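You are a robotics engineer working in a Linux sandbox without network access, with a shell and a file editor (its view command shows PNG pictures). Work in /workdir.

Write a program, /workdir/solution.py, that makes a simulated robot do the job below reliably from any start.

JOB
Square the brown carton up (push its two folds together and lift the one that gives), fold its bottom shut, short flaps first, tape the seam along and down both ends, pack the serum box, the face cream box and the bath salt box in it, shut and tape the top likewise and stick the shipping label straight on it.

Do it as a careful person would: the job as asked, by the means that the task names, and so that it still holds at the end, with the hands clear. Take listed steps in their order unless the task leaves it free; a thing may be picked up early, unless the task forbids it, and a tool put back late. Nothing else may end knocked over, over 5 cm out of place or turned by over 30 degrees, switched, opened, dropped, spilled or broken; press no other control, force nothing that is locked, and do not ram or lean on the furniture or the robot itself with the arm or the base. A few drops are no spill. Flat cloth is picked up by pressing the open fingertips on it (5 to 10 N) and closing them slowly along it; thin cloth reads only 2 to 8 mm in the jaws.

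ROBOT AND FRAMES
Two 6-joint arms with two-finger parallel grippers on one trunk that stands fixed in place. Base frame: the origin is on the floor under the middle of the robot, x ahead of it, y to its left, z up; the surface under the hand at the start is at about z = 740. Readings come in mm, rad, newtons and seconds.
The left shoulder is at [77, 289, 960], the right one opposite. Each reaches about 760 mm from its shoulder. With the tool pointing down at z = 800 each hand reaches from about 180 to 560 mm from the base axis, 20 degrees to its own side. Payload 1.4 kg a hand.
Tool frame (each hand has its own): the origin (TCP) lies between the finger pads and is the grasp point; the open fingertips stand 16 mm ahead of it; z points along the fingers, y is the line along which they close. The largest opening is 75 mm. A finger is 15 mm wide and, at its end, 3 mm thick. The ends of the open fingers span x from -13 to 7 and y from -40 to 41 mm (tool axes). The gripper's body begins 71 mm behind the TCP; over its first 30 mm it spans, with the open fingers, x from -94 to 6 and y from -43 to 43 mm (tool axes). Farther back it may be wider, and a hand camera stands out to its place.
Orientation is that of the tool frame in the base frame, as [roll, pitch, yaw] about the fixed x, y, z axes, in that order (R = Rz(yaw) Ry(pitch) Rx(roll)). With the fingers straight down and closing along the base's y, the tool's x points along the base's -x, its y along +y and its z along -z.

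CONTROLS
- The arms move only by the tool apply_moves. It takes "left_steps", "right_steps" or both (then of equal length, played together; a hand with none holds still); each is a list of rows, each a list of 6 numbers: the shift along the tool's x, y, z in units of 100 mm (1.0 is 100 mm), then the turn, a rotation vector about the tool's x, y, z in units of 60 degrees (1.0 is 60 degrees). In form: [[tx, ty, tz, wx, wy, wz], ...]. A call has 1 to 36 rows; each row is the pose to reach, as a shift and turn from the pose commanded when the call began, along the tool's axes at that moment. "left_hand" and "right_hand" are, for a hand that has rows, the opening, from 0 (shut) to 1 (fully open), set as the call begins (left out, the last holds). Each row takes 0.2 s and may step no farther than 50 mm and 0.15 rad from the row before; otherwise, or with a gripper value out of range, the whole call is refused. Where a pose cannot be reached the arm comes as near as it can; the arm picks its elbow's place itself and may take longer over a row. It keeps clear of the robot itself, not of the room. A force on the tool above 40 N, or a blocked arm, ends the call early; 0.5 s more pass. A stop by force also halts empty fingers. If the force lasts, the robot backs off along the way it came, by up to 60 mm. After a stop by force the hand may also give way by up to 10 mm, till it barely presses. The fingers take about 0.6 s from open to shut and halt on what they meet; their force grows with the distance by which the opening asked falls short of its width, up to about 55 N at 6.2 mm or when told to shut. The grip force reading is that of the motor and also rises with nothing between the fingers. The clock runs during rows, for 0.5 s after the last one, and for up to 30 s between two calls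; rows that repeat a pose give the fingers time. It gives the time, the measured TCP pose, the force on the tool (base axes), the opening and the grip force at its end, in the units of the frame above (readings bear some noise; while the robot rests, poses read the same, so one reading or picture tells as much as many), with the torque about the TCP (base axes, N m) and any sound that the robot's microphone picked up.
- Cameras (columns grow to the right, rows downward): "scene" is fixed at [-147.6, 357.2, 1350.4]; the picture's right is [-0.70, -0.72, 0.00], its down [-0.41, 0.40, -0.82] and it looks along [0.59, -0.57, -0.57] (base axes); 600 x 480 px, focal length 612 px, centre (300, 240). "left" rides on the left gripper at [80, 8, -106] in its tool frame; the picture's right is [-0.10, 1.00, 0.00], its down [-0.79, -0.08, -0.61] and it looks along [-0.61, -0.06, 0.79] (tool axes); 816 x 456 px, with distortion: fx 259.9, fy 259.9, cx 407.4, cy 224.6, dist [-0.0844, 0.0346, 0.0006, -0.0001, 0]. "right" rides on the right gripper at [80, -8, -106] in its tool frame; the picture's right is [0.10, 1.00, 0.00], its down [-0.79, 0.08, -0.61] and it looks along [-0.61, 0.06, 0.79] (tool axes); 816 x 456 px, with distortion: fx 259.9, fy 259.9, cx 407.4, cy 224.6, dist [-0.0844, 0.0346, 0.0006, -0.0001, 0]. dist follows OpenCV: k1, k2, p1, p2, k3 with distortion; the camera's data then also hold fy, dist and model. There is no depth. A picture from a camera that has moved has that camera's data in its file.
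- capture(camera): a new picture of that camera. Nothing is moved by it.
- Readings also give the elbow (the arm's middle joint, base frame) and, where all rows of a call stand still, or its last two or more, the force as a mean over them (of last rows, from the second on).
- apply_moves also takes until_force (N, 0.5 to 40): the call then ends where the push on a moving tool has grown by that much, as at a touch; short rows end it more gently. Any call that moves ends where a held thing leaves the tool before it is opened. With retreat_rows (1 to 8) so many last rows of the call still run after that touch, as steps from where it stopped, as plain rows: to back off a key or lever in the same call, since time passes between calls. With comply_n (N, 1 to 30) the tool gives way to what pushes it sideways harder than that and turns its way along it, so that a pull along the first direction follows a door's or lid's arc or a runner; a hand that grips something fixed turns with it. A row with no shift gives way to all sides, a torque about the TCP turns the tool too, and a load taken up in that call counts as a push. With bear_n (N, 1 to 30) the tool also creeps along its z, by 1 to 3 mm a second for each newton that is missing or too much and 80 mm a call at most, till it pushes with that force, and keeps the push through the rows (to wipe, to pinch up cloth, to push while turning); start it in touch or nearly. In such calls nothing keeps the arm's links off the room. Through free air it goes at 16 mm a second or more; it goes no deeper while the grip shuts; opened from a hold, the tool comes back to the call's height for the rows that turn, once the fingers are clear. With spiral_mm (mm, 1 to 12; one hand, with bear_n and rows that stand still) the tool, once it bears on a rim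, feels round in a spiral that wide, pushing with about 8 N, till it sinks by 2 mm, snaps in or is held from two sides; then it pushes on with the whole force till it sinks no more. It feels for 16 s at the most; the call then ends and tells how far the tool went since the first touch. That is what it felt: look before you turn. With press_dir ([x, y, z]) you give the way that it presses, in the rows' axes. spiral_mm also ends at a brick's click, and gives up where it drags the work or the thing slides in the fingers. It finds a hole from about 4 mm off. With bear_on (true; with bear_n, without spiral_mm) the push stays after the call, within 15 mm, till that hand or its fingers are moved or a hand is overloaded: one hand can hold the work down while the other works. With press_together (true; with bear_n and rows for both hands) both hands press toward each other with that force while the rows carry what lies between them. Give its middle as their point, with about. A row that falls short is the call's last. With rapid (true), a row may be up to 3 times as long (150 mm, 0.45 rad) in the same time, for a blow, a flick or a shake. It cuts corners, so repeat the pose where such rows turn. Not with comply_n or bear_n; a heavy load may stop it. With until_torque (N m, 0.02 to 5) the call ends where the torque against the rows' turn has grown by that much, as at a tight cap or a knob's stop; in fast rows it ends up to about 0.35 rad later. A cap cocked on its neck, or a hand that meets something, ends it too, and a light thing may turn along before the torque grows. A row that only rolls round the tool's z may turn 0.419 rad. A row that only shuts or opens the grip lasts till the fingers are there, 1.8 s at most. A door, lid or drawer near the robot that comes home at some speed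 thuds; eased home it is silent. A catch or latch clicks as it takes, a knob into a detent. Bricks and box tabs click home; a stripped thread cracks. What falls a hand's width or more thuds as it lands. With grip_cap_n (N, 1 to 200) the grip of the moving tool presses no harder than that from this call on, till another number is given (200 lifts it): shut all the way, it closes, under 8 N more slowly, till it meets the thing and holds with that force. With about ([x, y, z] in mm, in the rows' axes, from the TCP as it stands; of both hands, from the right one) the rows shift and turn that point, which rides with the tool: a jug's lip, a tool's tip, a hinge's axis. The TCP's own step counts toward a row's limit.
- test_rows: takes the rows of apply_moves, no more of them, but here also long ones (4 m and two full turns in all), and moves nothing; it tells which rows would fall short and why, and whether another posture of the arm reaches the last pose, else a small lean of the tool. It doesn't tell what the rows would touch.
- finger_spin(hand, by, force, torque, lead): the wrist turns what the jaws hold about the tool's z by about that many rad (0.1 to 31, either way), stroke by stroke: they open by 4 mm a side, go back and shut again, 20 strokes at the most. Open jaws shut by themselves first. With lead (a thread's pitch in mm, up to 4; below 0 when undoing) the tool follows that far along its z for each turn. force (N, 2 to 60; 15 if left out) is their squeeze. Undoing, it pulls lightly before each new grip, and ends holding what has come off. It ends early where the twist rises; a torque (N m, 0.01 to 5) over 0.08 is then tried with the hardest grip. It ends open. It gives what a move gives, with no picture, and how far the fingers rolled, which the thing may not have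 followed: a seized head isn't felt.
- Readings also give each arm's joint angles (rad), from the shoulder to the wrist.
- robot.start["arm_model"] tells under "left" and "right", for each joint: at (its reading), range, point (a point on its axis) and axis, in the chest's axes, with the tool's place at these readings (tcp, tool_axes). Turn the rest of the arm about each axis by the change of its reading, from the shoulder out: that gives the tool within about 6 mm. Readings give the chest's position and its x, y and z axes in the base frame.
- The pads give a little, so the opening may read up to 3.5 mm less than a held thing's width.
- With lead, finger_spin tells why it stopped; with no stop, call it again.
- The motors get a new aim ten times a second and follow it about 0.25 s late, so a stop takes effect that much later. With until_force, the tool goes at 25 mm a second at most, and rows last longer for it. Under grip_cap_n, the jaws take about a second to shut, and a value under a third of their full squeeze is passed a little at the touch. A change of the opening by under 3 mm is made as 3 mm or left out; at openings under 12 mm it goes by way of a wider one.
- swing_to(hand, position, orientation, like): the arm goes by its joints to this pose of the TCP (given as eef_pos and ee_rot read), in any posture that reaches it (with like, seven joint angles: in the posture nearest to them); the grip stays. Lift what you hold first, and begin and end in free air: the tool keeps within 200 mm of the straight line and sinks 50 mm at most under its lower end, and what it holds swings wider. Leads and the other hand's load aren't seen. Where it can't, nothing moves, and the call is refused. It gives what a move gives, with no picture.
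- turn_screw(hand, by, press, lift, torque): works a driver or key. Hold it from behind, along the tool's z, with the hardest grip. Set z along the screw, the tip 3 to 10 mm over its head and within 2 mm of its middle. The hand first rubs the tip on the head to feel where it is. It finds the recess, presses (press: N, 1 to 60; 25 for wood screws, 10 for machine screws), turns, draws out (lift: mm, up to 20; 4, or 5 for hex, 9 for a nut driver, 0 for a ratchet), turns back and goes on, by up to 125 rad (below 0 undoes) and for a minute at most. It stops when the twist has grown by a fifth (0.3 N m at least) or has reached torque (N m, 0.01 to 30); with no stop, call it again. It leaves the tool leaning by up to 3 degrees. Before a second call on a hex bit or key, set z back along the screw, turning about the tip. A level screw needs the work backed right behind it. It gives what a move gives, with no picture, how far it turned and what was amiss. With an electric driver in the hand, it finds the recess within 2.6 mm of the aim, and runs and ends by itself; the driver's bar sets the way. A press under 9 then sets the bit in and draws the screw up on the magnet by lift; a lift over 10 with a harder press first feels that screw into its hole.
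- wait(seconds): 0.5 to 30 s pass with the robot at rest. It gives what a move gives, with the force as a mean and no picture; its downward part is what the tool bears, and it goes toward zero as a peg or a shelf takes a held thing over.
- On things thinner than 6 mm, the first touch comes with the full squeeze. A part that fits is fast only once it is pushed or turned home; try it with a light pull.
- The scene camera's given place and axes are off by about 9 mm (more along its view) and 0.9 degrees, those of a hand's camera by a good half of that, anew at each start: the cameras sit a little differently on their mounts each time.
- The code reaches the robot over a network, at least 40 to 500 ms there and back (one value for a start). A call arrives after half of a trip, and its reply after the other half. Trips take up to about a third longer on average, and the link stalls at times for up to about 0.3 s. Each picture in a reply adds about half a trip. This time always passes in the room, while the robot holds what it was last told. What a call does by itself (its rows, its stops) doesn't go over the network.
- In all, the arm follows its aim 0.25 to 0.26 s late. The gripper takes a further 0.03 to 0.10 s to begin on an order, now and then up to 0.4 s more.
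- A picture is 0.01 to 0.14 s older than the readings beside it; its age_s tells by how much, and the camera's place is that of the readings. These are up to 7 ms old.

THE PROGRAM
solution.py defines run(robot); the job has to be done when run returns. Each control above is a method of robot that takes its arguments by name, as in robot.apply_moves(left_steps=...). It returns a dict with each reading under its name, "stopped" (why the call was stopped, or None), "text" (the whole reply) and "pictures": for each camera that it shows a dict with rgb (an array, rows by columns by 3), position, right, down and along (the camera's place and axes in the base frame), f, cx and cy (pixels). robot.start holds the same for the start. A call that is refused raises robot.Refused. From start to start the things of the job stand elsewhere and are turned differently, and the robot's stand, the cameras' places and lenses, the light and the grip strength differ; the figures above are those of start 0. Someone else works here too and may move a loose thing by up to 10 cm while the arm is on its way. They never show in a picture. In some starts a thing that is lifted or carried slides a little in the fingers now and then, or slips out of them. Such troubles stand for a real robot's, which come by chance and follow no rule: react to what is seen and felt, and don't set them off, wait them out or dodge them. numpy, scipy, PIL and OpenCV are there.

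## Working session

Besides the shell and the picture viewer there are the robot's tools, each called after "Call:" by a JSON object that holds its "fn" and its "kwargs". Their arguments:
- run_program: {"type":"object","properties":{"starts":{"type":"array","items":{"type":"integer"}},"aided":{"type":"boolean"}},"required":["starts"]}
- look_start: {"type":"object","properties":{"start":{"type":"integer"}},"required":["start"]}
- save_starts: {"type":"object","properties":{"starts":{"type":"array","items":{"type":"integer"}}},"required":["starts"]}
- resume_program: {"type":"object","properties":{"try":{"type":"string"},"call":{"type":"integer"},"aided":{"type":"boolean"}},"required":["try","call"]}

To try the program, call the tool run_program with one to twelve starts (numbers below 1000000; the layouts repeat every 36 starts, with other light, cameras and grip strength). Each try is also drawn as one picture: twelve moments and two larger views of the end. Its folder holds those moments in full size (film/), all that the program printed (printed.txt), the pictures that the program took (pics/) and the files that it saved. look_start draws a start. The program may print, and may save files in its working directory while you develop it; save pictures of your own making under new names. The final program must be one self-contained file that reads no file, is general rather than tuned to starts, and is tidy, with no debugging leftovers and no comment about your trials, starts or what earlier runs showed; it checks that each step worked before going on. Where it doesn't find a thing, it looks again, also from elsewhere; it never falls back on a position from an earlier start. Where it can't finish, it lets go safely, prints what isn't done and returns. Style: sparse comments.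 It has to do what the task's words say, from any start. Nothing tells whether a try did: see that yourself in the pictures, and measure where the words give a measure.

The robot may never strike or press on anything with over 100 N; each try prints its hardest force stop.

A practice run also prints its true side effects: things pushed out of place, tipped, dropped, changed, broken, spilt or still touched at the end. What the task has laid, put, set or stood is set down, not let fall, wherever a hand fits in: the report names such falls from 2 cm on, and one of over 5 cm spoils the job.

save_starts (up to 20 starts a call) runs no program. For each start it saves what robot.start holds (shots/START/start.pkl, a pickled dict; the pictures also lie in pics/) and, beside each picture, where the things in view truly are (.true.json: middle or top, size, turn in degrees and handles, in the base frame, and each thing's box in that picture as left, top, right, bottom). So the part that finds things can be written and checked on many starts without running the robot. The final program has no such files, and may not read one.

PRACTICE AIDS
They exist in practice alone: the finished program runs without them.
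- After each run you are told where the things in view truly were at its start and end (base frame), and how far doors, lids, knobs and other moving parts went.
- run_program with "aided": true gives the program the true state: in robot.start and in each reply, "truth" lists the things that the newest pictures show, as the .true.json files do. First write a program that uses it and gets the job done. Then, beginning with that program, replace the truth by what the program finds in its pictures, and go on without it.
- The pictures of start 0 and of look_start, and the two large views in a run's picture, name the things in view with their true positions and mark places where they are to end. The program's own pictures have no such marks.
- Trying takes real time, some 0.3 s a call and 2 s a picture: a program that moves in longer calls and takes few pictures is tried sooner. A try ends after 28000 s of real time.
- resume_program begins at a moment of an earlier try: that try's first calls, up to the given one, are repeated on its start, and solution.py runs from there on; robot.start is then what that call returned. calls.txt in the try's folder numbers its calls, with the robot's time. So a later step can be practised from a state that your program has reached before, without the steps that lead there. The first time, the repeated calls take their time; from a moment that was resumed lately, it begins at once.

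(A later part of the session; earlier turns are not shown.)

```bash
cd /workdir; cat lib/dev.py | head -150; cat w/build.py; cat w/mont.py; ls runs/115_start185/pics | grep png | awk -F_ '$1>380' | tr '\n' ' '
```

```text
"""Development-only helpers: logging, truth comparison, dry runs."""
import sys, pickle, time, os, zlib
sys.path.insert(0,'/workdir/w')
from j_job import *
np.set_printoptions(precision=1,suppress=True,linewidth=200)
TRUE={"flat carton":("brown carton",0),"gun":("red tape gun",0),"label":("shipping label",90),**{n:(n,0) for n in SIZES}}
R1=lambda x: np.round(np.asarray(x,float),1).tolist()
R0=lambda x: np.round(np.asarray(x,float)).astype(int).tolist()
class Dev(Job):
    fallback=False; n=0; t=0; G=np.eye(4); truth={}; nview=0
    def __init__(s,robot):
        super().__init__(robot); s.all_truth={t['name']:t for t in robot.start.get('truth',[])}; s.t0=time.time()
    def logged(s,step=None):
        out,sys.stdout=sys.stdout,open('log.txt','w',buffering=1)
        try: (step or s.run)()
        except BaseException:
            import traceback; print(traceback.format_exc())
        finally: sys.stdout=out
        L=[l for l in open('log.txt').read().split('\n') if any(k in l for k in ('failed','RETRY','MOVED','AGAIN','done','Error'))]
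        print(f'calls {s.n} t {s.t} truth used',open('log.txt').read().count('TRUTH USED'),*[l.strip()[:70] for l in L[-5:]],sep=' | ')
    def resume(s,state):
        s.__dict__.update(pickle.load(open('/workdir/runs/'+state+'.pkl','rb'))); s.n=int(state.split('state')[1])
        s.robot.start['pictures']=pickle.load(open('/workdir/shots/%d/start.pkl'%(int(re.search(r'start(\d+)',state)[1])%36),'rb'))['pictures']
        for a in s.arms.values(): a.__dict__.setdefault('gripping',False)
        return s
    def call(s,name,**args):
        r=super().call(name,**args); s.n+=1; s.t=r.get('t',s.t)
        if r.get('truth'): s.truth={**s.truth,**{t['name']:t for t in r['truth']}}; s.all_truth.update(s.truth)
        extra=[l for l in r['text'].split('\n') if l and not l.startswith(('left_','right_','chest','t:','stops so far','stopped')) and 'allow a turn' not in l and name!='capture']
        extra=[e for e in extra if not e.startswith('heard: rip')]
        if r['stopped'] or extra: print('   #',s.n,r['stopped'] or '',*[e[:160] for e in extra],flush=True)
        return r
    def play(s,paths,*a,**k):
        for h,p in paths.items():
            if p:
                Q=np.array([q for q,_ in p]); over=np.maximum(Q-Q_HI,Q_LO-Q); over[:,2]=np.maximum(over[:,2],0.42-Q[:,2]); i,m=np.unravel_index(over.argmax(),over.shape)
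                if over.max()>0.0:
                    f=sys._getframe(1); names=[]
                    while f and len(names)<3: names.append(f'{f.f_code.co_name}:{f.f_lineno}'); f=f.f_back
                    print('    LIMIT',h[0],'q%d'%(m+1),round(float(over.max()),2),f'{i+1}/{len(Q)}',*names,flush=True)
        return super().play(paths,*a,**k)
    def works(s,name,step):
        print(f'[{s.n}] t={s.t} real={time.time()-s.t0:.0f} cpu={time.process_time():.0f}',end=''); s.save(); return super().works(name,step)
    def save(s):
        if not isinstance(s,Dry): pickle.dump({k:v for k,v in s.__dict__.items() if k not in('robot',)},open(f'state{s.n}.pkl','wb'))
    def look(s,*hands):
        s.truth={}; return super().look(*hands)
    def log(s,kind,views,**more):
        V=[]
        for v in views:
            d=copy.copy(v.__dict__); d['png']=cv2.imencode('.png',d.pop('rgb'))[1]; d.pop('log'); d.pop('free'); V.append(d)
        pickle.dump(dict(kind=kind,views=V,truth=s.truth,G=s.G,things=s.things(),places=s.places,carton=s.carton,**more),open(f'log{s.n}_{kind}.pkl','wb')); s.save()
    def true_place(s,name,truth=None):
        n,d=TRUE[name]; t=(truth or s.truth).get(n)
        if t: return np.r_[put(s.G,t['centre'])[:2],t['yaw']+d+bearing(s.G[:,0])]
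    def surveyed(s,found,views):
        N=[n for n in found if s.true_place(n,s.all_truth) is not None and n!='gun' and is_sure(n,*found[n][1:])]
        if len(N)>1:
            A=np.array([s.true_place(n,s.all_truth)[:2] for n in N]); B=np.array([found[n][0][:2] for n in N]); a,b=A-A.mean(0),B-B.mean(0)
            th=np.degrees(np.arctan2((a[:,0]*b[:,1]-a[:,1]*b[:,0]).sum(),(a*b).sum()))
            s.G=pose(np.r_[B.mean(0),0],rot(Z,th))@pose(np.r_[-A.mean(0),0]); print('    gauge',R0(B.mean(0)-A.mean(0)),R1(th),'edge',s.edge)
        for n,f in found.items():
            t=s.true_place(n,s.all_truth); print('   ',n,R0(f[0]),None if t is None else R1(np.r_[(f[0]-t)[:2],wrap(f[0][2]-t[2],SHAPES[n].period)]),np.round(f[1:],2).tolist())
        s.truth=s.all_truth; s.log('survey',views,edge=s.edge,clutter=s.clutter)
    def spotted(s,name,views,span,turn,p,marks,close=False):
        t=s.true_place(name); s.log('spot',views,name=name,span=span,turn=turn,p=p,marks=marks,true=t); e=None
        if t is not None: e=np.r_[(p-t)[:2],wrap(p[2]-t[2],SHAPES[name].period)]
        print(f'[{s.n}] spot',name,span,R0(p),'err',None if e is None else R0(e),np.round(marks,2).tolist(),flush=True)
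        if s.fallback and not close and e is not None and (np.abs(e*[1,1,2]).max()>14 or not is_sure(name,*marks)) and np.abs(t-s.places[name])[:2].max()<span:
            print('    TRUTH USED'); return p-e,(1,99,1)
        return p,marks
    def true_carton(s,c=None):
        c=c or s.carton; T=s.truth; end='bottom' if c.rim>900 else 'top'
        fl={k:T.get(f'brown carton {k} {end} flap') for k in('left','right','front','back')}; fl={k:t for k,t in fl.items() if t}
        lg=[k for k in('front','back') if k in fl]; sh=[k for k in('left','right') if k in fl]
        if not lg or not sh or len(lg)+len(sh)<3: return None
        piv={k:put(s.G,t['pivot']) for k,t in fl.items()}; ax={k:spun(s.G,t['axis']) for k,t in fl.items()}
        mid=np.mean([piv[k] for k in (lg if len(lg)==2 else sh)],0)
        u=unit(piv['left']-piv['right']) if len(sh)==2 else unit(ax[lg[0]]); u=u*np.sign(u@c.u); yaw=bearing(u); v=heading(yaw+90)
        lying=abs(ax[sh[0]][2])>.3; up=Z if lying else v
        w=unit(piv['front']-piv['back']) if len(lg)==2 else unit(ax[sh[0]]); w=w*np.sign(w@up); shear=np.degrees(np.arcsin(w@u))
        ang=dict(c.angle)
        for k in sh: ang['R' if (piv[k]-mid)@u>0 else 'L']=fl[k]['now']
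        for k in lg: ang['B' if (piv[k]-mid)@up>0 else 'F']=fl[k]['now']
        if lying!=isinstance(c,Lying): print('    TRUE lying',lying); return None
        if lying: mid=mid+(50.5 if len(lg)==2 else 46.5)*v-76.7*w
        elif abs(mid[2]-c.rim)>12: print('    TRUE rim',mid[2]); return None
        return np.r_[mid[:2],yaw,shear,[ang[k] for k in 'LRFB']]
    def tracked(s,views,span,turn,fits):
        c,share,count=max(fits,key=lambda f:f[1]); p=c.state; t=s.true_carton(c); k=c
        for k in [f[0] for f in fits if t is None and type(f[0])!=type(c)][:1]: t=s.true_carton(k)
        s.log('track',views,span=span,turn=turn,p=p,marks=(share,count),true=t,found=c,kind_true=k)
        print(f'[{s.n}] t={s.t} track',type(c).__name__,R0(p),'err',None if t is None else R0(p-t),round(share,2),count,len(fits),flush=True)
        if s.fallback and t is not None and (np.abs((p-t)*[1,1,2,2,.6,.6,.7,.7]).max()>14 or k is not c):
            print('    TRUTH USED'); return k.at(t),1,99
        return c,share,count
    def tape_seen(s,views,seam,ends):
        print(f'[{s.n}] TAPE',np.round([seam,*ends],2).tolist(),flush=True); s.log('tape',views,p=s.carton.state,true=None)
    def confirmed(s,views,p,share,count):
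        t=s.true_carton(); s.log('confirm',views,p=p,marks=(share,count),true=t)
        print(f'[{s.n}] confirm',R0((p-s.carton.state)[:3]),round(share,2),count,'true',None if t is None else R0((t-s.carton.state)[:3]),flush=True)
    def held_seen(s,views,seen,p,share,count):
        c=s.carton; keep=dict(s.truth); s.call('capture',camera='scene'); t=s.true_carton(); s.log('held',views,p=p,marks=(share,count),true=t,seen=seen)
        lat=lambda p: R0([(Sealed(p,c.rim).point(u,0)-c.point(u,0))@c.v for u in (-113,113)])
        print(f'[{s.n}] HELD lateral above',lat(seen.state),'seen',lat(p),round(share,2),count,'true',None if t is None else lat(t),flush=True)
    def show(s,tag=''):
        o=f'[{s.n}] t={s.t} {tag}'
        for h,a in s.arms.items():
            o+=f' | {h[0]} p={R0(a.at[:3,3])} e={R0(a.at[:3,3]-a.goal[:3,3])}/{np.degrees(apart(a.at,a.goal)[1]):.0f} W={R0(a.exerted())} o={a.opening}'
        print(o.replace(', ',','),flush=True)
    def roller(s,tag):
        c=s.carton; d=put(s.right.at,s.right.lever)-c.point(0,0); G=s.right.at@inv(s.grasp)
        print(f'[{s.n}] {tag} roller',round(d@c.u),round(d@c.v),round(d[2]),'beta',round(np.degrees(np.arctan2(-G[2,0],G[:3,0]@c.u))),'skew',round(np.degrees(np.arcsin(G[:3,2]@c.u))),round(np.degrees(np.arcsin(G[2,2]))),'F',R0(s.right.exerted()@np.c_[c.u,c.v,Z]),flush=True)
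        if -130<d@c.u<-100 and -60<d[2]<-25 or 100<d@c.u<140 and -50<d[2]<-25 or -80<d@c.u<-48 and d[2]<20:
            s.truth={}
            for cam in ('scene','right'): s.call('capture',camera=cam)
            g=s.truth.get('red tape gun'); t=s.true_carton()
            print('      truly',None if t is None else R0((t-c.state)[:3]),'rim',[x['pivot'][2] for k,x in s.truth.items() if 'flap' in k and ('front' in k or 'back' in k) and x['pivot'][2]>c.rim-20],'gun',g and (R0((put(s.G,g['centre'])-G[:3,3])@G[:3,:3]),g['tilt'],g['foot_top_z']),flush=True)
class Stub:
    class Refused(Exception): pass
    def __init__(s): s.start=pickle.load(open('/workdir/shots/19/start.pkl','rb'))
class Dry(Dev):
    """no robot: the arms arrive where they're told and the things stay as believed"""
    quiet=True
    def call(s,name,**args):
        s.n+=1
        if name=='apply_moves':
            k=max(len(v) for kk,v in args.items() if kk.endswith('_steps')); s.t=round(s.t+k*.2+.9,1)
            for a in s.arms.values():
                a.q=a.aim; a.opening=a.width
            if s.right.width==0 and s.fake: s.right.opening=s.fake
            if s.left.width==0 and s.fake: s.left.opening=s.fake
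        return {'stopped':None,'text':'heard: rip','pictures':{}}
    fake=0
    def pick(s,hand,name,grasp): s.fake=SIZES[name][1]; super().pick(hand,name,grasp); s.fake=0
    def pinch(s,p): s.fake=3; super().pinch(p); s.fake=0
    def take_gun(s,*g): s.fake=22; super().take_gun(*g); s.fake=0
    def look(s,*hands): s.t+=.5*len(hands); s.nview+=len(hands); return []
    def spot(s,*a,**k): return True
    def glimpse(s,n,*h): s.look(*h); return True
    def track(s,*o,**k): s.sight(corners(*s.carton.bulk()[0],22),**k)
    def check_tape(s): s.track(rise=50,swings=(0,100)); s.taped=True; d=(s.right.goal@s.right.mount)[:3,3]-s.carton.point(0,0); print('    eye',R0([d@s.carton.u,d@s.carton.v,d[2]]))
    def track_squared(s): s.track()
    def approach_carton(s,go,hands): go(); s.look(*hands); return s.carton
    def held_seen(s,*a): pass
    def find_label(s): s.sight(corners(*s.carton.bulk()[0],0),rise=70); s.label_place=np.r_[s.carton.point(0,37)[:2],s.carton.yaw]
    def show(s,tag=''): pass
    def roller(s,tag): pass
    def survey(s):
        D=pickle.load(open(f'/workdir/w/layout{s.layout}.pkl','rb')); s.places=dict(D['T']); s.edge=D['edge']; s.clutter=D['cl']+[box([500,{0:-944,1:-854,9:-794,17:-896,30:-797,32:-860}.get(int(s.layout),-980)-100,900],np.eye(3),[800,100,700])]
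"""lib/*.py -> one file (default /workdir/final.py)"""
import re,sys,ast
order='a_geom b_motion b2_cam b3_find b4_carton b5_look c_flaps d_tape f_turn g_pack h_square i_label j_job'.split()
out='"""Squares up, folds, tapes, packs and labels a shipping carton with two arms and their hand cameras."""\n'
for f in order:
    L=[l for l in open(f'/workdir/lib/{f}.py').read().split('\n') if not l.endswith('#D') and not re.match(r'from \w+ import \*',l)]
    out+='\n'.join(L).strip('\n')+'\n\n\n'
out=out.rstrip('\n')+'\n'
out=re.sub(r'\n{4,}','\n\n\n',out)
ast.parse(out)
open(sys.argv[1] if len(sys.argv)>1 else '/workdir/final.py','w').write(out)
print(out.count('\n'),'lines', len(out),'chars')
import sys, numpy as np, cv2
def mont(files, cols, out, scale=1.0, labels=None):
    ims=[cv2.imread(f) if isinstance(f,str) else f for f in files]
    ims=[cv2.resize(i,None,fx=scale,fy=scale,interpolation=cv2.INTER_AREA if scale<1 else cv2.INTER_CUBIC) for i in ims]
    h=max(i.shape[0] for i in ims); w=max(i.shape[1] for i in ims)
    rows=(len(ims)+cols-1)//cols
    M=np.zeros((rows*h,cols*w,3),np.uint8)
    for k,i in enumerate(ims):
        r,c=divmod(k,cols); M[r*h:r*h+i.shape[0],c*w:c*w+i.shape[1]]=i
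        if labels: cv2.putText(M,str(labels[k]),(c*w+4,r*h+18),0,0.6,(0,255,0),2)
    cv2.imwrite(out,M)
if __name__=='__main__':
    out=sys.argv[1]; cols=int(sys.argv[2]); sc=float(sys.argv[3]); fs=sys.argv[4:]
    mont(fs,cols,out,sc,[f.split('/')[-1].split('.')[0] for f in fs])
381_left.png 393_left.png 394_right.png 397_left.png 408_left.png 409_right.png 411_right.png 416_left.png 419_left.png 443_left.png 444_right.png 446_right.png 451_left.png 455_left.png 483_right.png 486_left.png 487_right.png 489_left.png 490_right.png 496_left.png 497_right.png 499_left.png 500_right.png 507_left.png 508_right.png 510_left.png 511_right.png 513_left.png 514_right.png 521_left.png 522_right.png 524_right.png 529_left.png 533_left.png 554_left.png 555_right.png 557_left.png 558_right.png 565_left.png 566_right.png 568_left.png 569_right.png 571_left.png 572_right.png 584_left.png 585_right.png 587_left.png 588_right.png 590_left.png 591_right.png 604_left.png 605_right.png 607_right.png 620_right.png 622_left.png 623_right.png 625_right.png 631_left.png 634_left.png 656_left.png 657_right.png 662_right.png 672_right.png 
```

```bash
cd /workdir; P=runs/115_start185/pics; python w/mont.py w/c.png 3 0.6 $P/416_left.png $P/419_left.png $P/443_left.png $P/444_right.png $P/446_right.png $P/451_left.png $P/455_left.png $P/483_right.png $P/486_left.png $P/487_right.png $P/489_left.png $P/490_right.png; sed -n 335,386p runs/115_start185/calls.txt | tr '\n' ';'; ls runs/115_start185/film; cat w/t_verify.py; ls old | tail -20; ls w | sed -n '100,200p' | tr '\n' ' '
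```

```text
335 713.5 s apply_moves;336 716.0 s apply_moves;337 719.7 s apply_moves;338 719.8 s capture;339 720.1 s capture;340 725.0 s apply_moves;341 725.2 s capture;342 726.8 s apply_moves;343 729.2 s apply_moves;344 734.3 s apply_moves;345 739.9 s wait;346 741.8 s apply_moves;347 742.8 s apply_moves;348 744.1 s apply_moves;349 749.2 s apply_moves;350 751.3 s apply_moves;351 753.1 s apply_moves;352 753.3 s capture;353 753.5 s capture;354 758.4 s apply_moves;355 763.1 s apply_moves;356 763.3 s capture;357 764.9 s apply_moves;358 767.1 s apply_moves;359 772.0 s apply_moves;360 777.6 s wait;361 779.5 s apply_moves;362 781.0 s apply_moves;363 782.3 s apply_moves;364 784.0 s apply_moves;365 787.8 s apply_moves;366 788.0 s capture;367 788.2 s capture;368 792.5 s apply_moves;369 792.6 s capture;370 794.5 s apply_moves;371 796.1 s apply_moves;372 797.8 s apply_moves;373 802.1 s apply_moves;374 802.2 s capture;375 804.5 s apply_moves;376 805.7 s apply_moves;377 805.8 s capture;378 812.6 s apply_moves;379 813.4 s apply_moves;380 815.2 s apply_moves;381 816.5 s apply_moves;382 819.4 s apply_moves;383 820.2 s apply_moves;384 822.6 s apply_moves;385 824.3 s apply_moves;386 827.9 s apply_moves;00_0s.png
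01_67s.png
02_118s.png
03_169s.png
04_227s.png
05_327s.png
06_407s.png
07_566s.png
08_702s.png
09_966s.png
10_1129s.png
11_1263s.png
import sys,glob,json,os,numpy as np,cv2
sys.path.insert(0,'/workdir/w')
from mont import mont
def pairs(d):
    n=sorted(int(os.path.basename(f)[:3]) for f in glob.glob(d+'/pics/*_left.png'))
    P=[(k,f'{d}/pics/{k:03d}_left',f'{d}/pics/{k+1:03d}_right') for k in n if os.path.exists(f'{d}/pics/{k+1:03d}_right.png') and k>40]
    return [(k,l,r,json.load(open(l+'.json')),json.load(open(r+'.json'))) for k,l,r in P]
def crop(f,j,at,half=150,out=(280,230)):
    d=np.array(at)-j['position']; z=d@j['along']; x,y=d@j['right']/z,d@j['down']/z; r2=x*x+y*y; k=1-0.0844*r2+0.0346*r2*r2
    u,v=407+260*x*k,225+260*y*k; s=260*half/z*k
    M=np.array([[out[0]/2/s,0,out[0]/2-u*out[0]/2/s],[0,out[0]/2/s,out[1]/2-v*out[0]/2/s]])
    return cv2.convertScaleAbs(cv2.warpAffine(cv2.imread(f+'.png'),M,out,flags=cv2.INTER_CUBIC),alpha=1.2)
ims=[];lab=[]
for d in [f'/workdir/runs/{sys.argv[1]}_start{s}' for s in sys.argv[3:]]:
    P=pairs(d); s=d.split('start')[-1]
    names=sorted(os.path.basename(f)[:-4] for f in glob.glob(d+'/pics/*.png'))
    lone=lambda i: ''.join(n[4].upper() for n in names if P[i-1][0]+1<int(n[:3])<P[i][0])
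    checks=[P[i] for i in range(1,len(P)) if 'RLL' in lone(i)]; print(s,[c[0] for c in checks])
    last=checks[-1]; bottom=[p for p in checks if p[0]<last[0]-110][-1]
    conf=[i for i,p in enumerate(P) if bottom[0]+60<p[0]<last[0] and p[3]['position'][2]<1010 and p[3]['position'][0]<290 and p[4]['position'][1]<-360 and p[4]['position'][2]>975][0]
    packed=P[conf-1]; label=P[-1]
    for p,side,at,h in ((bottom,0,[455,-222,880],175),(bottom,1,[455,-222,880],175),(packed,1,[480,-235,800],130),(last,0,[478,-238,815],175),(last,1,[478,-238,815],175),(label,1,[485,-225,840],150)):
        ims.append(crop(p[1+side],p[3+side],at,h)); lab.append(f'{s}@{p[0]+side}')
mont(ims,6,sys.argv[2],1.0,lab)
final_v1.py
final_v2.py
final_v3.py
lib_101
lib_103
lib_107
lib_108
lib_114
lib_1340
t_along.py t_arm.py t_b2.py t_b3.py t_behind.py t_beside.py t_blk.py t_block.py t_body.py t_body2.py t_comp.py t_conf.py t_ends.py t_flapfeat.py t_flapscore.py t_fs2.py t_gun.py t_gunway.py t_held.py t_heldstat.py t_hold.py t_kin.py t_lab.py t_lay.py t_leaf.py t_list.py t_long.py t_long2.py t_long3.py t_mask.py t_meet.py t_neg.py t_pack.py t_pack2.py t_pick.py t_pk.py t_rs.py t_s65.py t_sealed.py t_sh.py t_show.py t_show2.py t_side.py t_slide.py t_sp.py t_sp2.py t_sp3.py t_spot.py t_spread.py t_spread2.py t_st.py t_stand.py t_stand2.py t_stand3.py t_tip.py t_tip2.py t_tm.py t_top.py t_trk.py t_unroll.py t_v.py t_verify.py t_vp.py t_wall.py t_x.py tab.py tab2.py tcal.py tfind.py truecams.pkl tsurvey.py v1.png v2.png vload.py x_lab.py x_tip.py zoom.py 
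```

View /workdir/w/c.png

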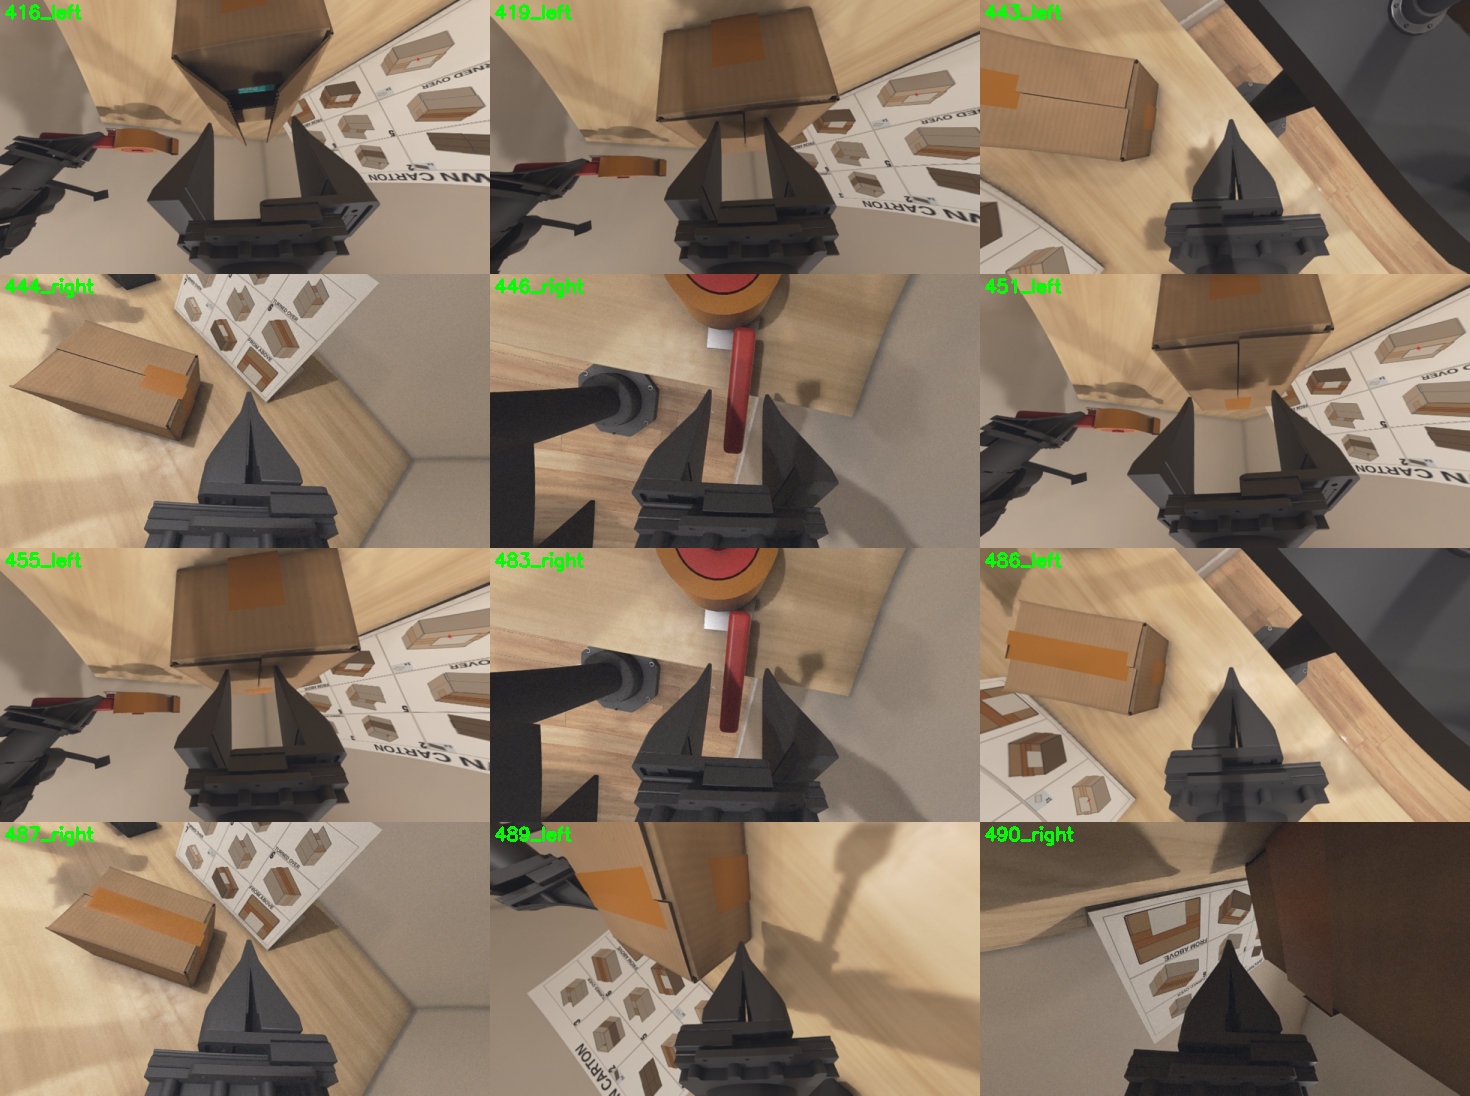

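```bash
cd /workdir; cat lib/b5_look.py; diff -rq lib old/lib_114; head -20 runs/113_start170/solution.py
```

```text
from b4_carton import *


# ---------------------------------------------------------------- looking

SIGHTLINES = orientations(-Z, 60, 10)
GAZES = frame([[0, -0.45, 1]] + [[s * x, y, 1] for x, y in ((0.4, -0.35), (0.75, -0.2), (0.9, 0.05)) for s in (-1, 1)], X)
UNSEEN = [box([600, 0, TABLE], np.eye(3), [430, 1200, 100]), box([900, 0, 900], np.eye(3), [280, 1200, 200])]


def is_sure(name, share, count, score):
    return count > 8 and share > 0.38 and score > (0.22 if name == "flat carton" else 0.6)


def strayed(p, last, period=360):
    return np.linalg.norm(p[:2] - last[:2]) + 1.5 * abs(wrap(p[2] - last[2], period))


class Finder(Mover):
    def __init__(self, robot):
        super().__init__(robot)
        self.places, self.clutter, self.carton, self.edge = {}, [], None, 150.0

    def things(self, *but):
        return self.clutter + [outline(name, p) for name, p in self.places.items() if name not in but]

    def room(self, *but):
        return TOP + self.things(*but)

    def around(self, *but):
        return self.room(*but) + (self.carton.bulk() if self.carton else [])

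    def reach(self, hand, T, opening=None):
        """One hand goes to T while the other makes way."""
        self.travel(self.around(), {} if opening is None else {hand: opening}, **{hand: T, OTHER[hand]: resting_pose(OTHER[hand])})

    def look(self, *hands):
        return [View(self.call("capture", camera=h)["pictures"][h], self.arms[h], self.arms[OTHER[h]]) for h in hands]

    def survey(self):
        """Looks the table over with both hands, calibrates the arms on these pictures and finds the things."""
        views = [View(self.robot.start["pictures"][h], self.arms[h], self.arms[OTHER[h]]) for h in HANDS]
        for q in SURVEY:
            self.travel(UNSEEN, **{h: fk(h, q) for h in HANDS})
            views += self.look(*HANDS)
        calibration = Calibration(views)
        calibration.solve()
        calibration.apply()
        balance(views)
        found = {name: find(views, name, [450, -150, 0], (260, 560), 180) for name in SHAPES}
        cloud = calibration.apply(levelling(views, {name: f[0] for name, f in found.items() if name != "label" and f[1] > 0.25}))
        found = {name: find(views, name, f[0], 15, 5) for name, f in found.items()}
        self.places = {name: f[0] for name, f in found.items()}
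        self.edge, side = table_edges(views)
        self.clutter = clutter(views, cloud, self.things(), self.edge) + [box([500, side - 100, 900], np.eye(3), [800, 100, 700])]
        self.surveyed(found, views)  #D
        for name, (_, *marks) in found.items():
            if not is_sure(name, *marks):
                self.locate(name)

    def viewpoint(self, hand, points, other, rise, swing):
        """A pose from which the hand's camera sees the points past its shut fingers, from rise degrees up."""
        arm, middle = self.arms[hand], points.mean(0)
        lens = View(self.robot.start["pictures"][hand], arm, None, 0.0)
        far = 1.7 * np.linalg.norm(points - middle, axis=1).max() + 60
        cameras = np.concatenate([pose(middle - k * far * SIGHTLINES[:, :, 2], SIGHTLINES @ gaze.T) for k in (0.8, 1.0, 1.25) for gaze in GAZES])
        w = Ways(arm, (cameras @ inv(arm.mount))[:, None])
        T = cameras[w.index]
        seen = pick_pixels(cv2.erode(lens.free, np.ones((15, 15))), lens.pixels((points - T[:, None, :3, 3]) @ T[:, :3, :3])).mean(1)
        wanted = heading(bearing(root(hand) - middle) + swing) * np.cos(np.radians(rise)) + np.sin(np.radians(rise)) * Z
        side = T[:, :3, 3] - middle
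        w.bonus += 4 * seen + 5 * unit(side) @ wanted - np.linalg.norm(side, axis=1) / far
        w.margins["reach"] = w.margins["reach"] + 0.4
        w.margins["other"] = (ball_gap(arm.reckoned(arm.solve(w.prune(1500).T[:, 0])[0], 0.0), other) - self.berth) / 45
        return w.clear("room", self.around(), 35).best()[0]

    def sight(self, points, hands=HANDS, rise=62.0, swings=(0, 0)):
        """Pictures of the points from above, each hand's from a side that is swung round from its own."""
        goals = {h: resting_pose(h) for h in HANDS}
        try:
            for h in hands:
                other = self.arms[OTHER[h]]
                goals[h] = self.viewpoint(h, points, other.reckoned(other.solve(goals[other.hand])[0], 0.0), rise, swings[HANDS.index(h)])
            self.travel(self.around(), dict.fromkeys(hands, 0), **goals)
        except Failed as why:
            if isinstance(why, Stopped) or len(hands) == 1:
                raise
            return self.sight(points, ["left" if points[:, 1].mean() > -100 else "right"], rise, swings)
        return self.look(*hands)

    def spot(self, name, views, span, turn=180):
        """Whether the pictures show a thing near its last place; if so, its place is renewed."""
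        p, *marks = find(views, name, self.places[name], span, turn, self.carton.bulk() if self.carton else ())
        p, marks = self.spotted(name, views, span, turn, p, marks)  #D
        if is_sure(name, *marks):
            self.places[name] = p
        return is_sure(name, *marks)

    def glimpse(self, name, *hands):
        """Whether hands that are close to a thing see it in its place."""
        views, shape, last = self.look(*hands), SHAPES[name], self.places[name]
        fits = [] if name == "label" else [find(views, name, last, 50, 14, self.carton.bulk() if self.carton else ())]
        if name in ("label", *SIZES):
            fits.append(fit([v.filtered(shape.look) for v in views], shape.model, last, shape.spread, (), (10, 7, 5, 3.5)))
        p, share, *_ = max(fits, key=lambda f: f[1])
        self.spotted(name, views, 50, 14, p, [share, *_, 1][:3], True)  #D
        there = strayed(p, last, shape.period) < (9 if name == "label" else 20) and share > (0.58 if name in ("label", *SIZES) else 0.4)
        if there and name in ("gun", *SIZES):
            self.places[name] = p
        return there

    def locate(self, name):
        y = self.places[name][1]
        hands = HANDS if -350 < y < 80 else ["left" if y > 0 else "right"]
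        for span, rise, swing in ((130, 68, 0), (200, 75, 60), (400, 55, -40)):
            if self.spot(name, self.sight(corners(*outline(name, self.places[name]), span / 3), hands, rise, (swing, -swing)), span):
                return self.places[name]
        raise Failed(f"the {name} is not to be seen")

    def approach(self, name, go, hands, slack=12.0):
        """Goes to a thing and makes sure that it still lies there."""
        last = self.places[name]
        go()
        if not self.glimpse(name, *hands):
            if strayed(self.locate(name), last, SHAPES[name].period) > slack:
                raise Moved(f"the {name} has moved")
            go()

    def likeliest(self, views, guesses, span, turn):
        fits = []
        for guess in guesses:
            fits.append(follow(views, guess, span, turn, self.things()))
            if fits[-1][1] > 0.47:
                break
        return self.tracked(views, span, turn, fits)  #D
        return max(fits, key=lambda f: f[1])

    def track(self, *others, rise=62, swings=(0, 0)):
        """Renews the carton's state; others are further ways in which it may have come to rest. Gives the pictures."""
        expected, views = self.carton, []
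        guesses = [expected, *others, *expected.variants()]
        for span, turn, least, *side in ((110, 25, 0.43, rise, swings), (140, 45, 0.38, 70, (50, -50)), (200, 90, 0.28, 52, (-30, 30))):
            views += self.sight(corners(*guesses[0].bulk()[0], span / 5), HANDS, *side)
            found, share, count = self.likeliest(views, guesses, span, turn)
            agrees = type(found) is type(expected) and strayed(found.state, expected.state) < 12 and np.abs(found.state - expected.state)[4:].max() < 12
            if share > (0.28 if agrees else least) and count > 40:
                self.carton = found
                return views
        raise Failed("the carton is not to be seen")

    def approach_carton(self, go, hands):
        """Goes to the carton and makes sure that it still stands there. Gives it as these hands see it."""
        c = self.carton
        go()
        views = self.look(*hands)
        p, share, count = fit(views, c.model, c.state, c.spread, self.things(), (12, 8, 5, 3.5), c.faint)
        self.confirmed(views, p, share, count)  #D
        if count > 12 and (share < 0.4 or count > 25 and strayed(p, c.state) > 11):
            self.track()
            if strayed(self.carton.state, c.state) > 9:
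                raise Moved("the carton has moved")
            self.carton = c
            go()
        return c.at(p) if count > 25 and share > 0.4 and strayed(p, c.state) < 11 else c

    def withdraw(self):
        """Stops all pushing and takes the empty hands back from whatever they touch."""
        free = [arm for arm in self.arms.values() if not len(arm.held)]
        with contextlib.suppress(Stopped):
            self.go(rows=3, **{h: arm.at for h, arm in self.arms.items()})
            self.go(hold=1, grips={arm.hand: min(arm.opening + 14, 75) for arm in free}, options=dict(grip_cap_n=200))
        goals = {arm.hand: shifted(arm.at @ pose([0, 0, -45]), 25 * Z) for arm in free}
        with contextlib.suppress(Stopped):
            self.go(mm=15, **{h: T for h, T in goals.items() if self.arms[h].solve(T)[1] > 0.02})

    def persist(self, act, review, done=None, tries=4, passable=None):
        """Repeats act, and after it review, until done (or until act runs through). After the last try, passable is enough."""
        while tries > 0:
            if done and done():
                return
            try:
                tries -= 1
                act()
                if not done:
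                    return
            except Moved as why:
                trace('MOVED', str(why))  #D
                print(f"starting over: {why}")
                tries += 0.7
                continue
            except Failed as why:
                trace('RETRY', str(why))  #D
                print(f"breaking off: {why}")
                self.withdraw()
            try:
                review()
            except Stopped as why:
                trace('AGAIN', str(why))  #D
                self.withdraw()
                review()
        if not (done and done() or passable and passable()):
            raise Failed("it did not work in several tries")
import sys; sys.path.insert(0,'/workdir/lib')
from dev import *
def run(robot):
    Dev(robot).logged()
```

```bash
cd /workdir; cp runs/113_start170/solution.py solution.py; cat solution.py
```

```text
import sys; sys.path.insert(0,'/workdir/lib')
from dev import *
def run(robot):
    Dev(robot).logged()
```

Call:
{"fn": "run_program", "kwargs": {"starts": [185], "aided": true}}

```text
start 185: the program ran to its end; ended at 1039 s after 511 calls; force stops 2, the hardest at 40 N; side effects: none; picture: runs/116_start185/film.png
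truly, at the start (base frame, mm): brown carton middle [415.0, -123.0, 742.0], turned -110.0 degrees; serum box middle [307.0, 283.0, 759.0], turned 91.0 degrees; brown carton inside top [373.0, -107.0, 818.0], turned -110.0 degrees; face cream box middle [404.0, 290.0, 760.0], turned -84.0 degrees; bath salt box middle [451.0, 185.0, 756.0], turned -36.0 degrees; shipping label middle [602.0, 195.0, 815.0], turned -75.0 degrees; brown carton left bottom flap middle [348.0, -60.0, 748.0], turned to 0.0 degrees (shut 90.0, open 0.0); brown carton front bottom flap middle [332.0, -92.0, 742.0], turned to 0.0 degrees (shut 90.0, open 0.0); brown carton left wall middle [427.0, -90.0, 748.0], turned to 2.0 degrees (shut 90.0, open 0.0); brown carton back bottom flap middle [280.0, -233.0, 751.0], turned to 0.0 degrees (shut 90.0, open 0.0); brown carton back wall middle [363.0, -263.0, 751.0], turned to 178.0 degrees (shut 90.0, open 0.0); brown carton left top flap middle [507.0, -120.0, 748.0], turned to 0.0 degrees (shut 90.0, open 0.0); brown carton front top flap middle [499.0, -154.0, 742.0], turned to 0.0 degrees (shut 90.0, open 0.0); brown carton right wall middle [351.0, -297.0, 744.0], turned to 2.0 degrees (shut 90.0, open 0.0); brown carton back top flap middle [446.0, -294.0, 751.0], turned to 0.0 degrees (shut 90.0, open 0.0); label feeder middle [627.0, 202.0, 777.0], turned -75.0 degrees
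truly, at the end (base frame, mm): brown carton middle [552.0, -195.0, 792.0], turned -48.0 degrees; shipping label middle [513.0, -224.0, 845.0], turned -140.0 degrees; brown carton back top flap middle [469.0, -275.0, 843.0], turned to 90.4 degrees (shut 90.0, open 0.0); brown carton back wall middle [441.0, -301.0, 792.0], turned to 92.0 degrees (shut 90.0, open 0.0); red tape gun middle [417.0, -467.0, 769.0], turned -8.0 degrees; brown carton left top flap middle [448.0, -192.0, 835.0], turned to 95.9 degrees (shut 90.0, open 0.0); brown carton right top flap middle [545.0, -303.0, 836.0], turned to 95.3 degrees (shut 90.0, open 0.0); brown carton front top flap middle [523.0, -220.0, 843.0], turned to 90.5 degrees (shut 90.0, open 0.0); brown carton left wall middle [421.0, -165.0, 792.0], turned to 88.0 degrees (shut 90.0, open 0.0); brown carton right wall middle [571.0, -331.0, 792.0], turned to 88.0 degrees (shut 90.0, open 0.0); brown carton left bottom flap middle [448.0, -192.0, 745.0], turned to 89.7 degrees (shut 90.0, open 0.0); pink pyjama shorts middle [671.0, 434.0, 781.0], its own corners (two of the hem, then the upper outer ends) [[627.0, 449.0, 745.0], [635.0, 338.0, 746.0], [748.0, 334.0, 745.0], [770.0, 463.0, 747.0]], the middle of its top edge [699.0, 368.0, 745.0], 17% lying open; label feeder middle [627.0, 202.0, 777.0], turned -75.0 degrees; washing basket middle [675.0, 414.0, 780.0], turned -90.0 degrees
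truly, parts that move: brown carton left bottom flap turns from 90 (shut) to 0 (open) degrees: 0 at the start, 0 to 160.2 on the way, 89.7 at the end; brown carton front bottom flap turns from 90 (shut) to 0 (open) degrees: 0 at the start, -12.6 to 90.3 on the way, 90 at the end; brown carton left wall turns from 90 (shut) to 0 (open) degrees: 2 at the start, 2 to 135 on the way, 88 at the end; brown carton back bottom flap turns from 90 (shut) to 0 (open) degrees: 0 at the start, -22.6 to 90.1 on the way, 90 at the end; brown carton back wall turns from 90 (shut) to 0 (open) degrees: 178 at the start, 45 to 178 on the way, 92 at the end; brown carton left top flap turns from 90 (shut) to 0 (open) degrees: 0 at the start, -15 to 164.5 on the way, 95.9 at the end; brown carton front top flap turns from 90 (shut) to 0 (open) degrees: 0 at the start, -15 to 90.5 on the way, 90.5 at the end; brown carton right wall turns from 90 (shut) to 0 (open) degrees: 2 at the start, 2 to 135 on the way, 88 at the end
calls 511 t 1038.8 truth used | 0 | RETRY stopped in row 2 (left hand): the held thing left the tool; the  | RETRY stopped in row 4 (right hand): the held thing left the tool; the | RETRY stopped in row 16 (left hand): the force on the tool passed its  | done
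```

```bash
cd /workdir; cp final.py solution.py; L=runs/116_start185/log.txt; n=$(grep -n "taping its top" $L | cut -d: -f1); sed -n "$n,\$p" $L | cut -c1-230 | head -120; grep -n "RETRY\|LIMIT\|stopped" $L | cut -c1-200; ls runs/116_start185/*.pkl | grep state | tr '\n' ' ' | sed 's#runs/116_start185/##g'
```

```text
[379] t=791.7 real=1429 cpu=116    ===== taping its top
[381] spot gun 50 [329, -588, 9] err [0, -3, 0] [0.64, 41.0, 0.49]
[383] t=800.1 gun gripped | l p=[295,380,981] e=[-5,0,1]/0 W=[1,0,-1] o=0.0 | r p=[277,-613,763] e=[1,0,1]/0 W=[0,0,0] o=21.8
   # 384 stopped in row 4 (right hand): the held thing left the tool; the commanded pose is now the measured one
    RETRY stopped in row 4 (right hand): the held thing left the tool; the commanded pose is now the measured one
breaking off: stopped in row 4 (right hand): the held thing left the tool; the commanded pose is now the measured one
    way right r:reac1.4,trun13.8,othe10.0,room4.8
[394] spot gun 130 [323, -600, 11] err [2, 1, 0] [0.76, 52.0, 1.17]
    way left l:reac3.3,trun9.3,othe1.9,room5.5
    way right r:reac1.1,trun16.2,othe3.3,room2.7
[397] t=821.0 track Carton [489, -232, -46, -5, 93, 93, 47, 45] err [5, -1, 0, -3, -2, -2, 1, -1] 0.47 191 5
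[397] TAPE [0.05, 0.17, 0.17]
[399] spot gun 50 [324, -604, 12] err [3, -3, 0] [0.58, 33.0, 0.5]
[401] t=834.3 gun gripped | l p=[300,378,980] e=[0,-2,0]/0 W=[0,0,0] o=0.0 | r p=[273,-632,763] e=[-1,-1,1]/0 W=[1,0,-1] o=21.8
    way left l:reac1.6,trun12.3,arm4.8,gun3.7,room4.1
    way left l:reac0.7,trun16.2,slop1.2,arm0.9,gun1.2,room2.4
[404] confirm [1, 2, 0] 0.58 62 true [-7, 3, 0]
[405] t=842.7 halfway | l p=[433,-177,873] e=[-5,-1,-2]/1 W=[1,-1,-7] o=74.3 | r p=[275,-631,841] e=[1,1,-1]/1 W=[-1,0,1] o=21.8
[406] t=843.9 held | l p=[431,-178,857] e=[-7,-2,-2]/1 W=[3,-2,-12] o=42.0 | r p=[275,-631,841] e=[1,1,-1]/1 W=[-1,0,1] o=21.8
[408] HELD lateral above [2, 2] seen [1, 3] 0.52 37 true [-3, -3]
    straddle -5.8
[410]  roller 167 9 -65 beta 84 skew 0 -1 F [0, 0, 0]
[411] heard: rip roller 119 4 -66 beta 86 skew 0 0 F [-4, 0, 0]
[412] heard: rip, snap, rip roller 120 7 -37 beta 85 skew 0 0 F [-5, 0, 0]
      truly [-7, 2, 0] rim [843.0, 843.0] gun ([0, -2, 34], 91, [792.0, 1111.0])
[415]  roller 102 5 18 beta 85 skew 0 0 F [0, 0, 0]
[416] heard: rip, rip roller 43 0 12 beta 88 skew -1 0 F [-1, 0, -8]
    LIMIT l q3 0.2 7/19 go:296 lay_tape:245 act:288
   # 418 stopped in row 16 (left hand): the force on the tool passed its limit at 40 N (the readings are from after the stop); the commanded pose is now the measured one
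   # 420 stopped (left hand): the force on the tool passed its limit at 40 N (the readings are from after the stop); the commanded pose is now the measured one
    RETRY stopped in row 16 (left hand): the force on the tool passed its limit at 40 N (the readings are from after the stop); the commanded pose is now the measured one
breaking off: stopped in row 16 (left hand): the force on the tool passed its limit at 40 N (the readings are from after the stop); the commanded pose is now the measured one
   # 425  heard: snap
    way left l:reac1.8,trun16.2,othe5.3,room4.5
    way right r:reac1.9,trun16.2,othe6.4,room3.9
[433] t=889.5 track Sealed [488, -235, -46, 0, 90, 90, 90, 90] err [4, -4, 0, 2, -6, -6, 0, 0] 0.53 128 1
[433] TAPE [0.33, 0.33, 1.0]
[435] spot gun 50 [329, -601, 13] err [7, -2, 0] [0.71, 38.0, 0.46]
[437] t=897.8 gun gripped | l p=[307,387,969] e=[7,7,-11]/3 W=[-1,1,8] o=0.0 | r p=[278,-631,762] e=[-1,0,0]/0 W=[0,0,0] o=21.8
    way left l:reac1.3,trun11.2,arm4.7,gun4.4,room4.1
    way left l:reac0.4,trun16.2,slop1.3,arm0.2,gun0.7,room3.5
[440] confirm [7, -3, 0] 0.68 42 true [-4, 4, 0]
[441] t=905.7 halfway | l p=[412,-159,865] e=[-8,3,4]/3 W=[2,1,-2] o=42.0 | r p=[279,-630,841] e=[0,0,-1]/1 W=[0,0,0] o=21.8
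[442] t=906.9 held | l p=[409,-159,858] e=[-11,4,-3]/3 W=[3,-1,-13] o=41.9 | r p=[279,-630,841] e=[0,0,-1]/1 W=[0,0,0] o=21.8
[444] HELD lateral above [3, 3] seen [2, 0] 0.49 39 true [0, 0]
    straddle -5.1
[446]  roller 162 5 -68 beta 84 skew 0 -1 F [0, 0, 0]
[447] heard: rip roller 123 4 -66 beta 85 skew 0 0 F [-5, 0, 0]
[448] heard: rip, snap, rip roller 122 5 -37 beta 85 skew 0 -1 F [-5, 0, 0]
      truly [-3, 3, 0] rim [843.0, 843.0] gun ([-2, -2, 35], 90, [794.0, 1112.0])
[451] heard: rip roller 104 3 17 beta 85 skew 0 0 F [0, 0, 0]
[452] heard: rip, rip roller 42 -1 9 beta 88 skew -1 1 F [-1, 0, -7]
    LIMIT l q3 0.2 9/13 go:296 lay_tape:245 act:288
[456] t=931.2 beside | l p=[484,-152,851] e=[-12,0,-6]/4 W=[0,4,-16] o=0.0 | r p=[542,-279,1050] e=[0,-2,-4]/1 W=[-1,0,-7] o=21.8
[457] heard: rip roller 0 -1 10 beta 79 skew -1 1 F [0, 1, -8]
[458] heard: rip roller -32 -2 8 beta 69 skew -1 1 F [0, 0, -8]
[459] heard: rip roller -65 3 9 beta 54 skew -1 1 F [0, 0, -7]
      truly [-3, 3, 0] rim [843.0, 843.0] gun ([-6, -2, 33], 89, [839.0, 1161.0])
[462] heard: rip roller -138 2 -13 beta 37 skew 0 0 F [0, 0, 0]
[463]  roller -122 -6 -37 beta 35 skew -1 1 F [5, 1, -1]
      truly [-3, 3, 0] rim [843.0, 843.0] gun ([-8, -4, 29], 89, [790.0, 1070.0])
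[466] heard: rip, snap, rip roller -122 6 -79 beta 37 skew 0 0 F [6, 1, -1]
   # 467  heard: snap
[467] heard: snap roller -167 5 27 beta 60 skew 0 -1 F [0, -1, 0]
[474] spot gun 50 [328, -602, 14] err [5, -2, 0] [0.7, 39.0, 0.48]
    way left l:reac1.9,trun16.2,othe5.3,room4.5
    way right r:reac2.0,trun16.2,othe6.3,room3.9
[478] t=970.1 track Sealed [486, -234, -46, 0, 90, 90, 90, 90] err [2, -3, 0, 2, -6, -5, 0, 0] 0.57 128 1
[478] TAPE [1.0, 1.0, 1.0]
[478] t=970.1 real=1855 cpu=129    ===== sticking the label on
    way left l:reac2.2,trun6.2,room4.8,thin9.0
    way right r:reac2.0,trun16.2,room5.2,slop2.8,othe1.3
[480] spot label 50 [582, 213, 17] err [4, -1, 0] [0.93, 17.0, 1.0]
[482] t=980.3 label pinched | l p=[523,195,830] e=[3,-3,13]/2 W=[1,1,-2] o=0.1 | r p=[300,-380,979] e=[0,0,-1]/0 W=[0,0,0] o=0.0
    askew -0.5
[486] t=991.0 label down | l p=[462,-165,868] e=[-12,1,3]/3 W=[14,-9,-5] o=0.1 | r p=[299,-380,979] e=[-1,0,-1]/0 W=[0,0,0] o=0.0
[490] t=1000.7 label free | l p=[422,-117,888] e=[-8,4,3]/3 W=[12,-7,-3] o=14.1 | r p=[535,-237,856] e=[-1,1,-5]/1 W=[0,0,-6] o=0.0
    way left l:reac1.8,trun13.3,othe1.5,room4.5
    way right r:reac2.7,trun16.2,othe1.7,room5.7
    label on carton [-6.4, 29.1] -1.4 0.6 1.2
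    way right r:reac2.5,trun16.2,room5.2,slop3.4
[499] t=1020.8 real=1959 cpu=130    ===== setting the box down
[499] t=1020.8 real=1959 cpu=130    ===== laying the tape gun down
[499] t=1020.8 real=1959 cpu=130    ===== putting the tape gun back
    way right r:reac2.9,trun9.3,room2.7
[501] spot gun 50 [329, -601, 14] err [6, -1, 1] [0.71, 35.0, 0.84]
[503] t=1027.9 gun gripped | l p=[303,386,970] e=[3,6,-10]/4 W=[0,1,8] o=0.0 | r p=[279,-629,762] e=[0,2,0]/0 W=[0,0,0] o=21.8
[510] spot gun 50 [413, -455, -6] err [1, -3, 0] [0.68, 39.0, 0.81]
[510] t=1036.8 real=1986 cpu=131    ===== clearing the hands
done
68:    LIMIT r q4 0.01 6/6 go:296 fold_short:133 short:172
157:   # 254 stopped in row 2 (left hand): the held thing left the tool; the commanded pose is now the measured one
158:    RETRY stopped in row 2 (left hand): the held thing left the tool; the commanded pose is now the measured one
159:breaking off: stopped in row 2 (left hand): the held thing left the tool; the commanded pose is now the measured one
206:    LIMIT r q3 0.14 28/28 travel:366 <lambda>:61 approach_carton:154
210:   # 342 stopped in row 1 (right hand): the held thing left the tool; the commanded pose is now the measured one
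232:   # 384 stopped in row 4 (right hand): the held thing left the tool; the commanded pose is now the measured one
233:    RETRY stopped in row 4 (right hand): the held thing left the tool; the commanded pose is now the measured one
234:breaking off: stopped in row 4 (right hand): the held thing left the tool; the commanded pose is now the measured one
256:    LIMIT l q3 0.2 7/19 go:296 lay_tape:245 act:288
257:   # 418 stopped in row 16 (left hand): the force on the tool passed its limit at 40 N (the readings are from after the stop); the commanded pose is now the measured one
258:   # 420 stopped (left hand): the force on the tool passed its limit at 40 N (the readings are from after the stop); the commanded pose is now the measured one
259:    RETRY stopped in row 16 (left hand): the force on the tool passed its limit at 40 N (the readings are from after the stop); the commanded pose is now the measured one
260:breaking off: stopped in row 16 (left hand): the force on the tool passed its limit at 40 N (the readings are from after the stop); the commanded pose is now the measured one
281:    LIMIT l q3 0.2 9/13 go:296 lay_tape:245 act:288
state0.pkl state107.pkl state110.pkl state113.pkl state123.pkl state125.pkl state136.pkl state138.pkl state149.pkl state151.pkl state156.pkl state160.pkl state190.pkl state194.pkl state197.pkl state204.pkl state206.pkl state217.pkl state221.pkl state225.pkl state236.pkl state239.pkl state248.pkl state250.pkl state262.pkl state265.pkl state267.pkl state277.pkl state28.pkl state289.pkl state291.pkl state30.pkl state301.pkl state312.pkl state314.pkl state324.pkl state336.pkl state339.pkl state351.pkl state353.pkl state365.pkl state368.pkl state379.pkl state381.pkl state39.pkl state394.pkl state397.pkl state399.pkl state404.pkl state408.pkl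 state43.pkl state433.pkl state435.pkl state440.pkl state444.pkl state474.pkl state478.pkl state480.pkl state499.pkl state501.pkl state51.pkl state510.pkl state54.pkl state60.pkl state63.pkl state80.pkl state82.pkl state93.pkl state97.pkl 
```

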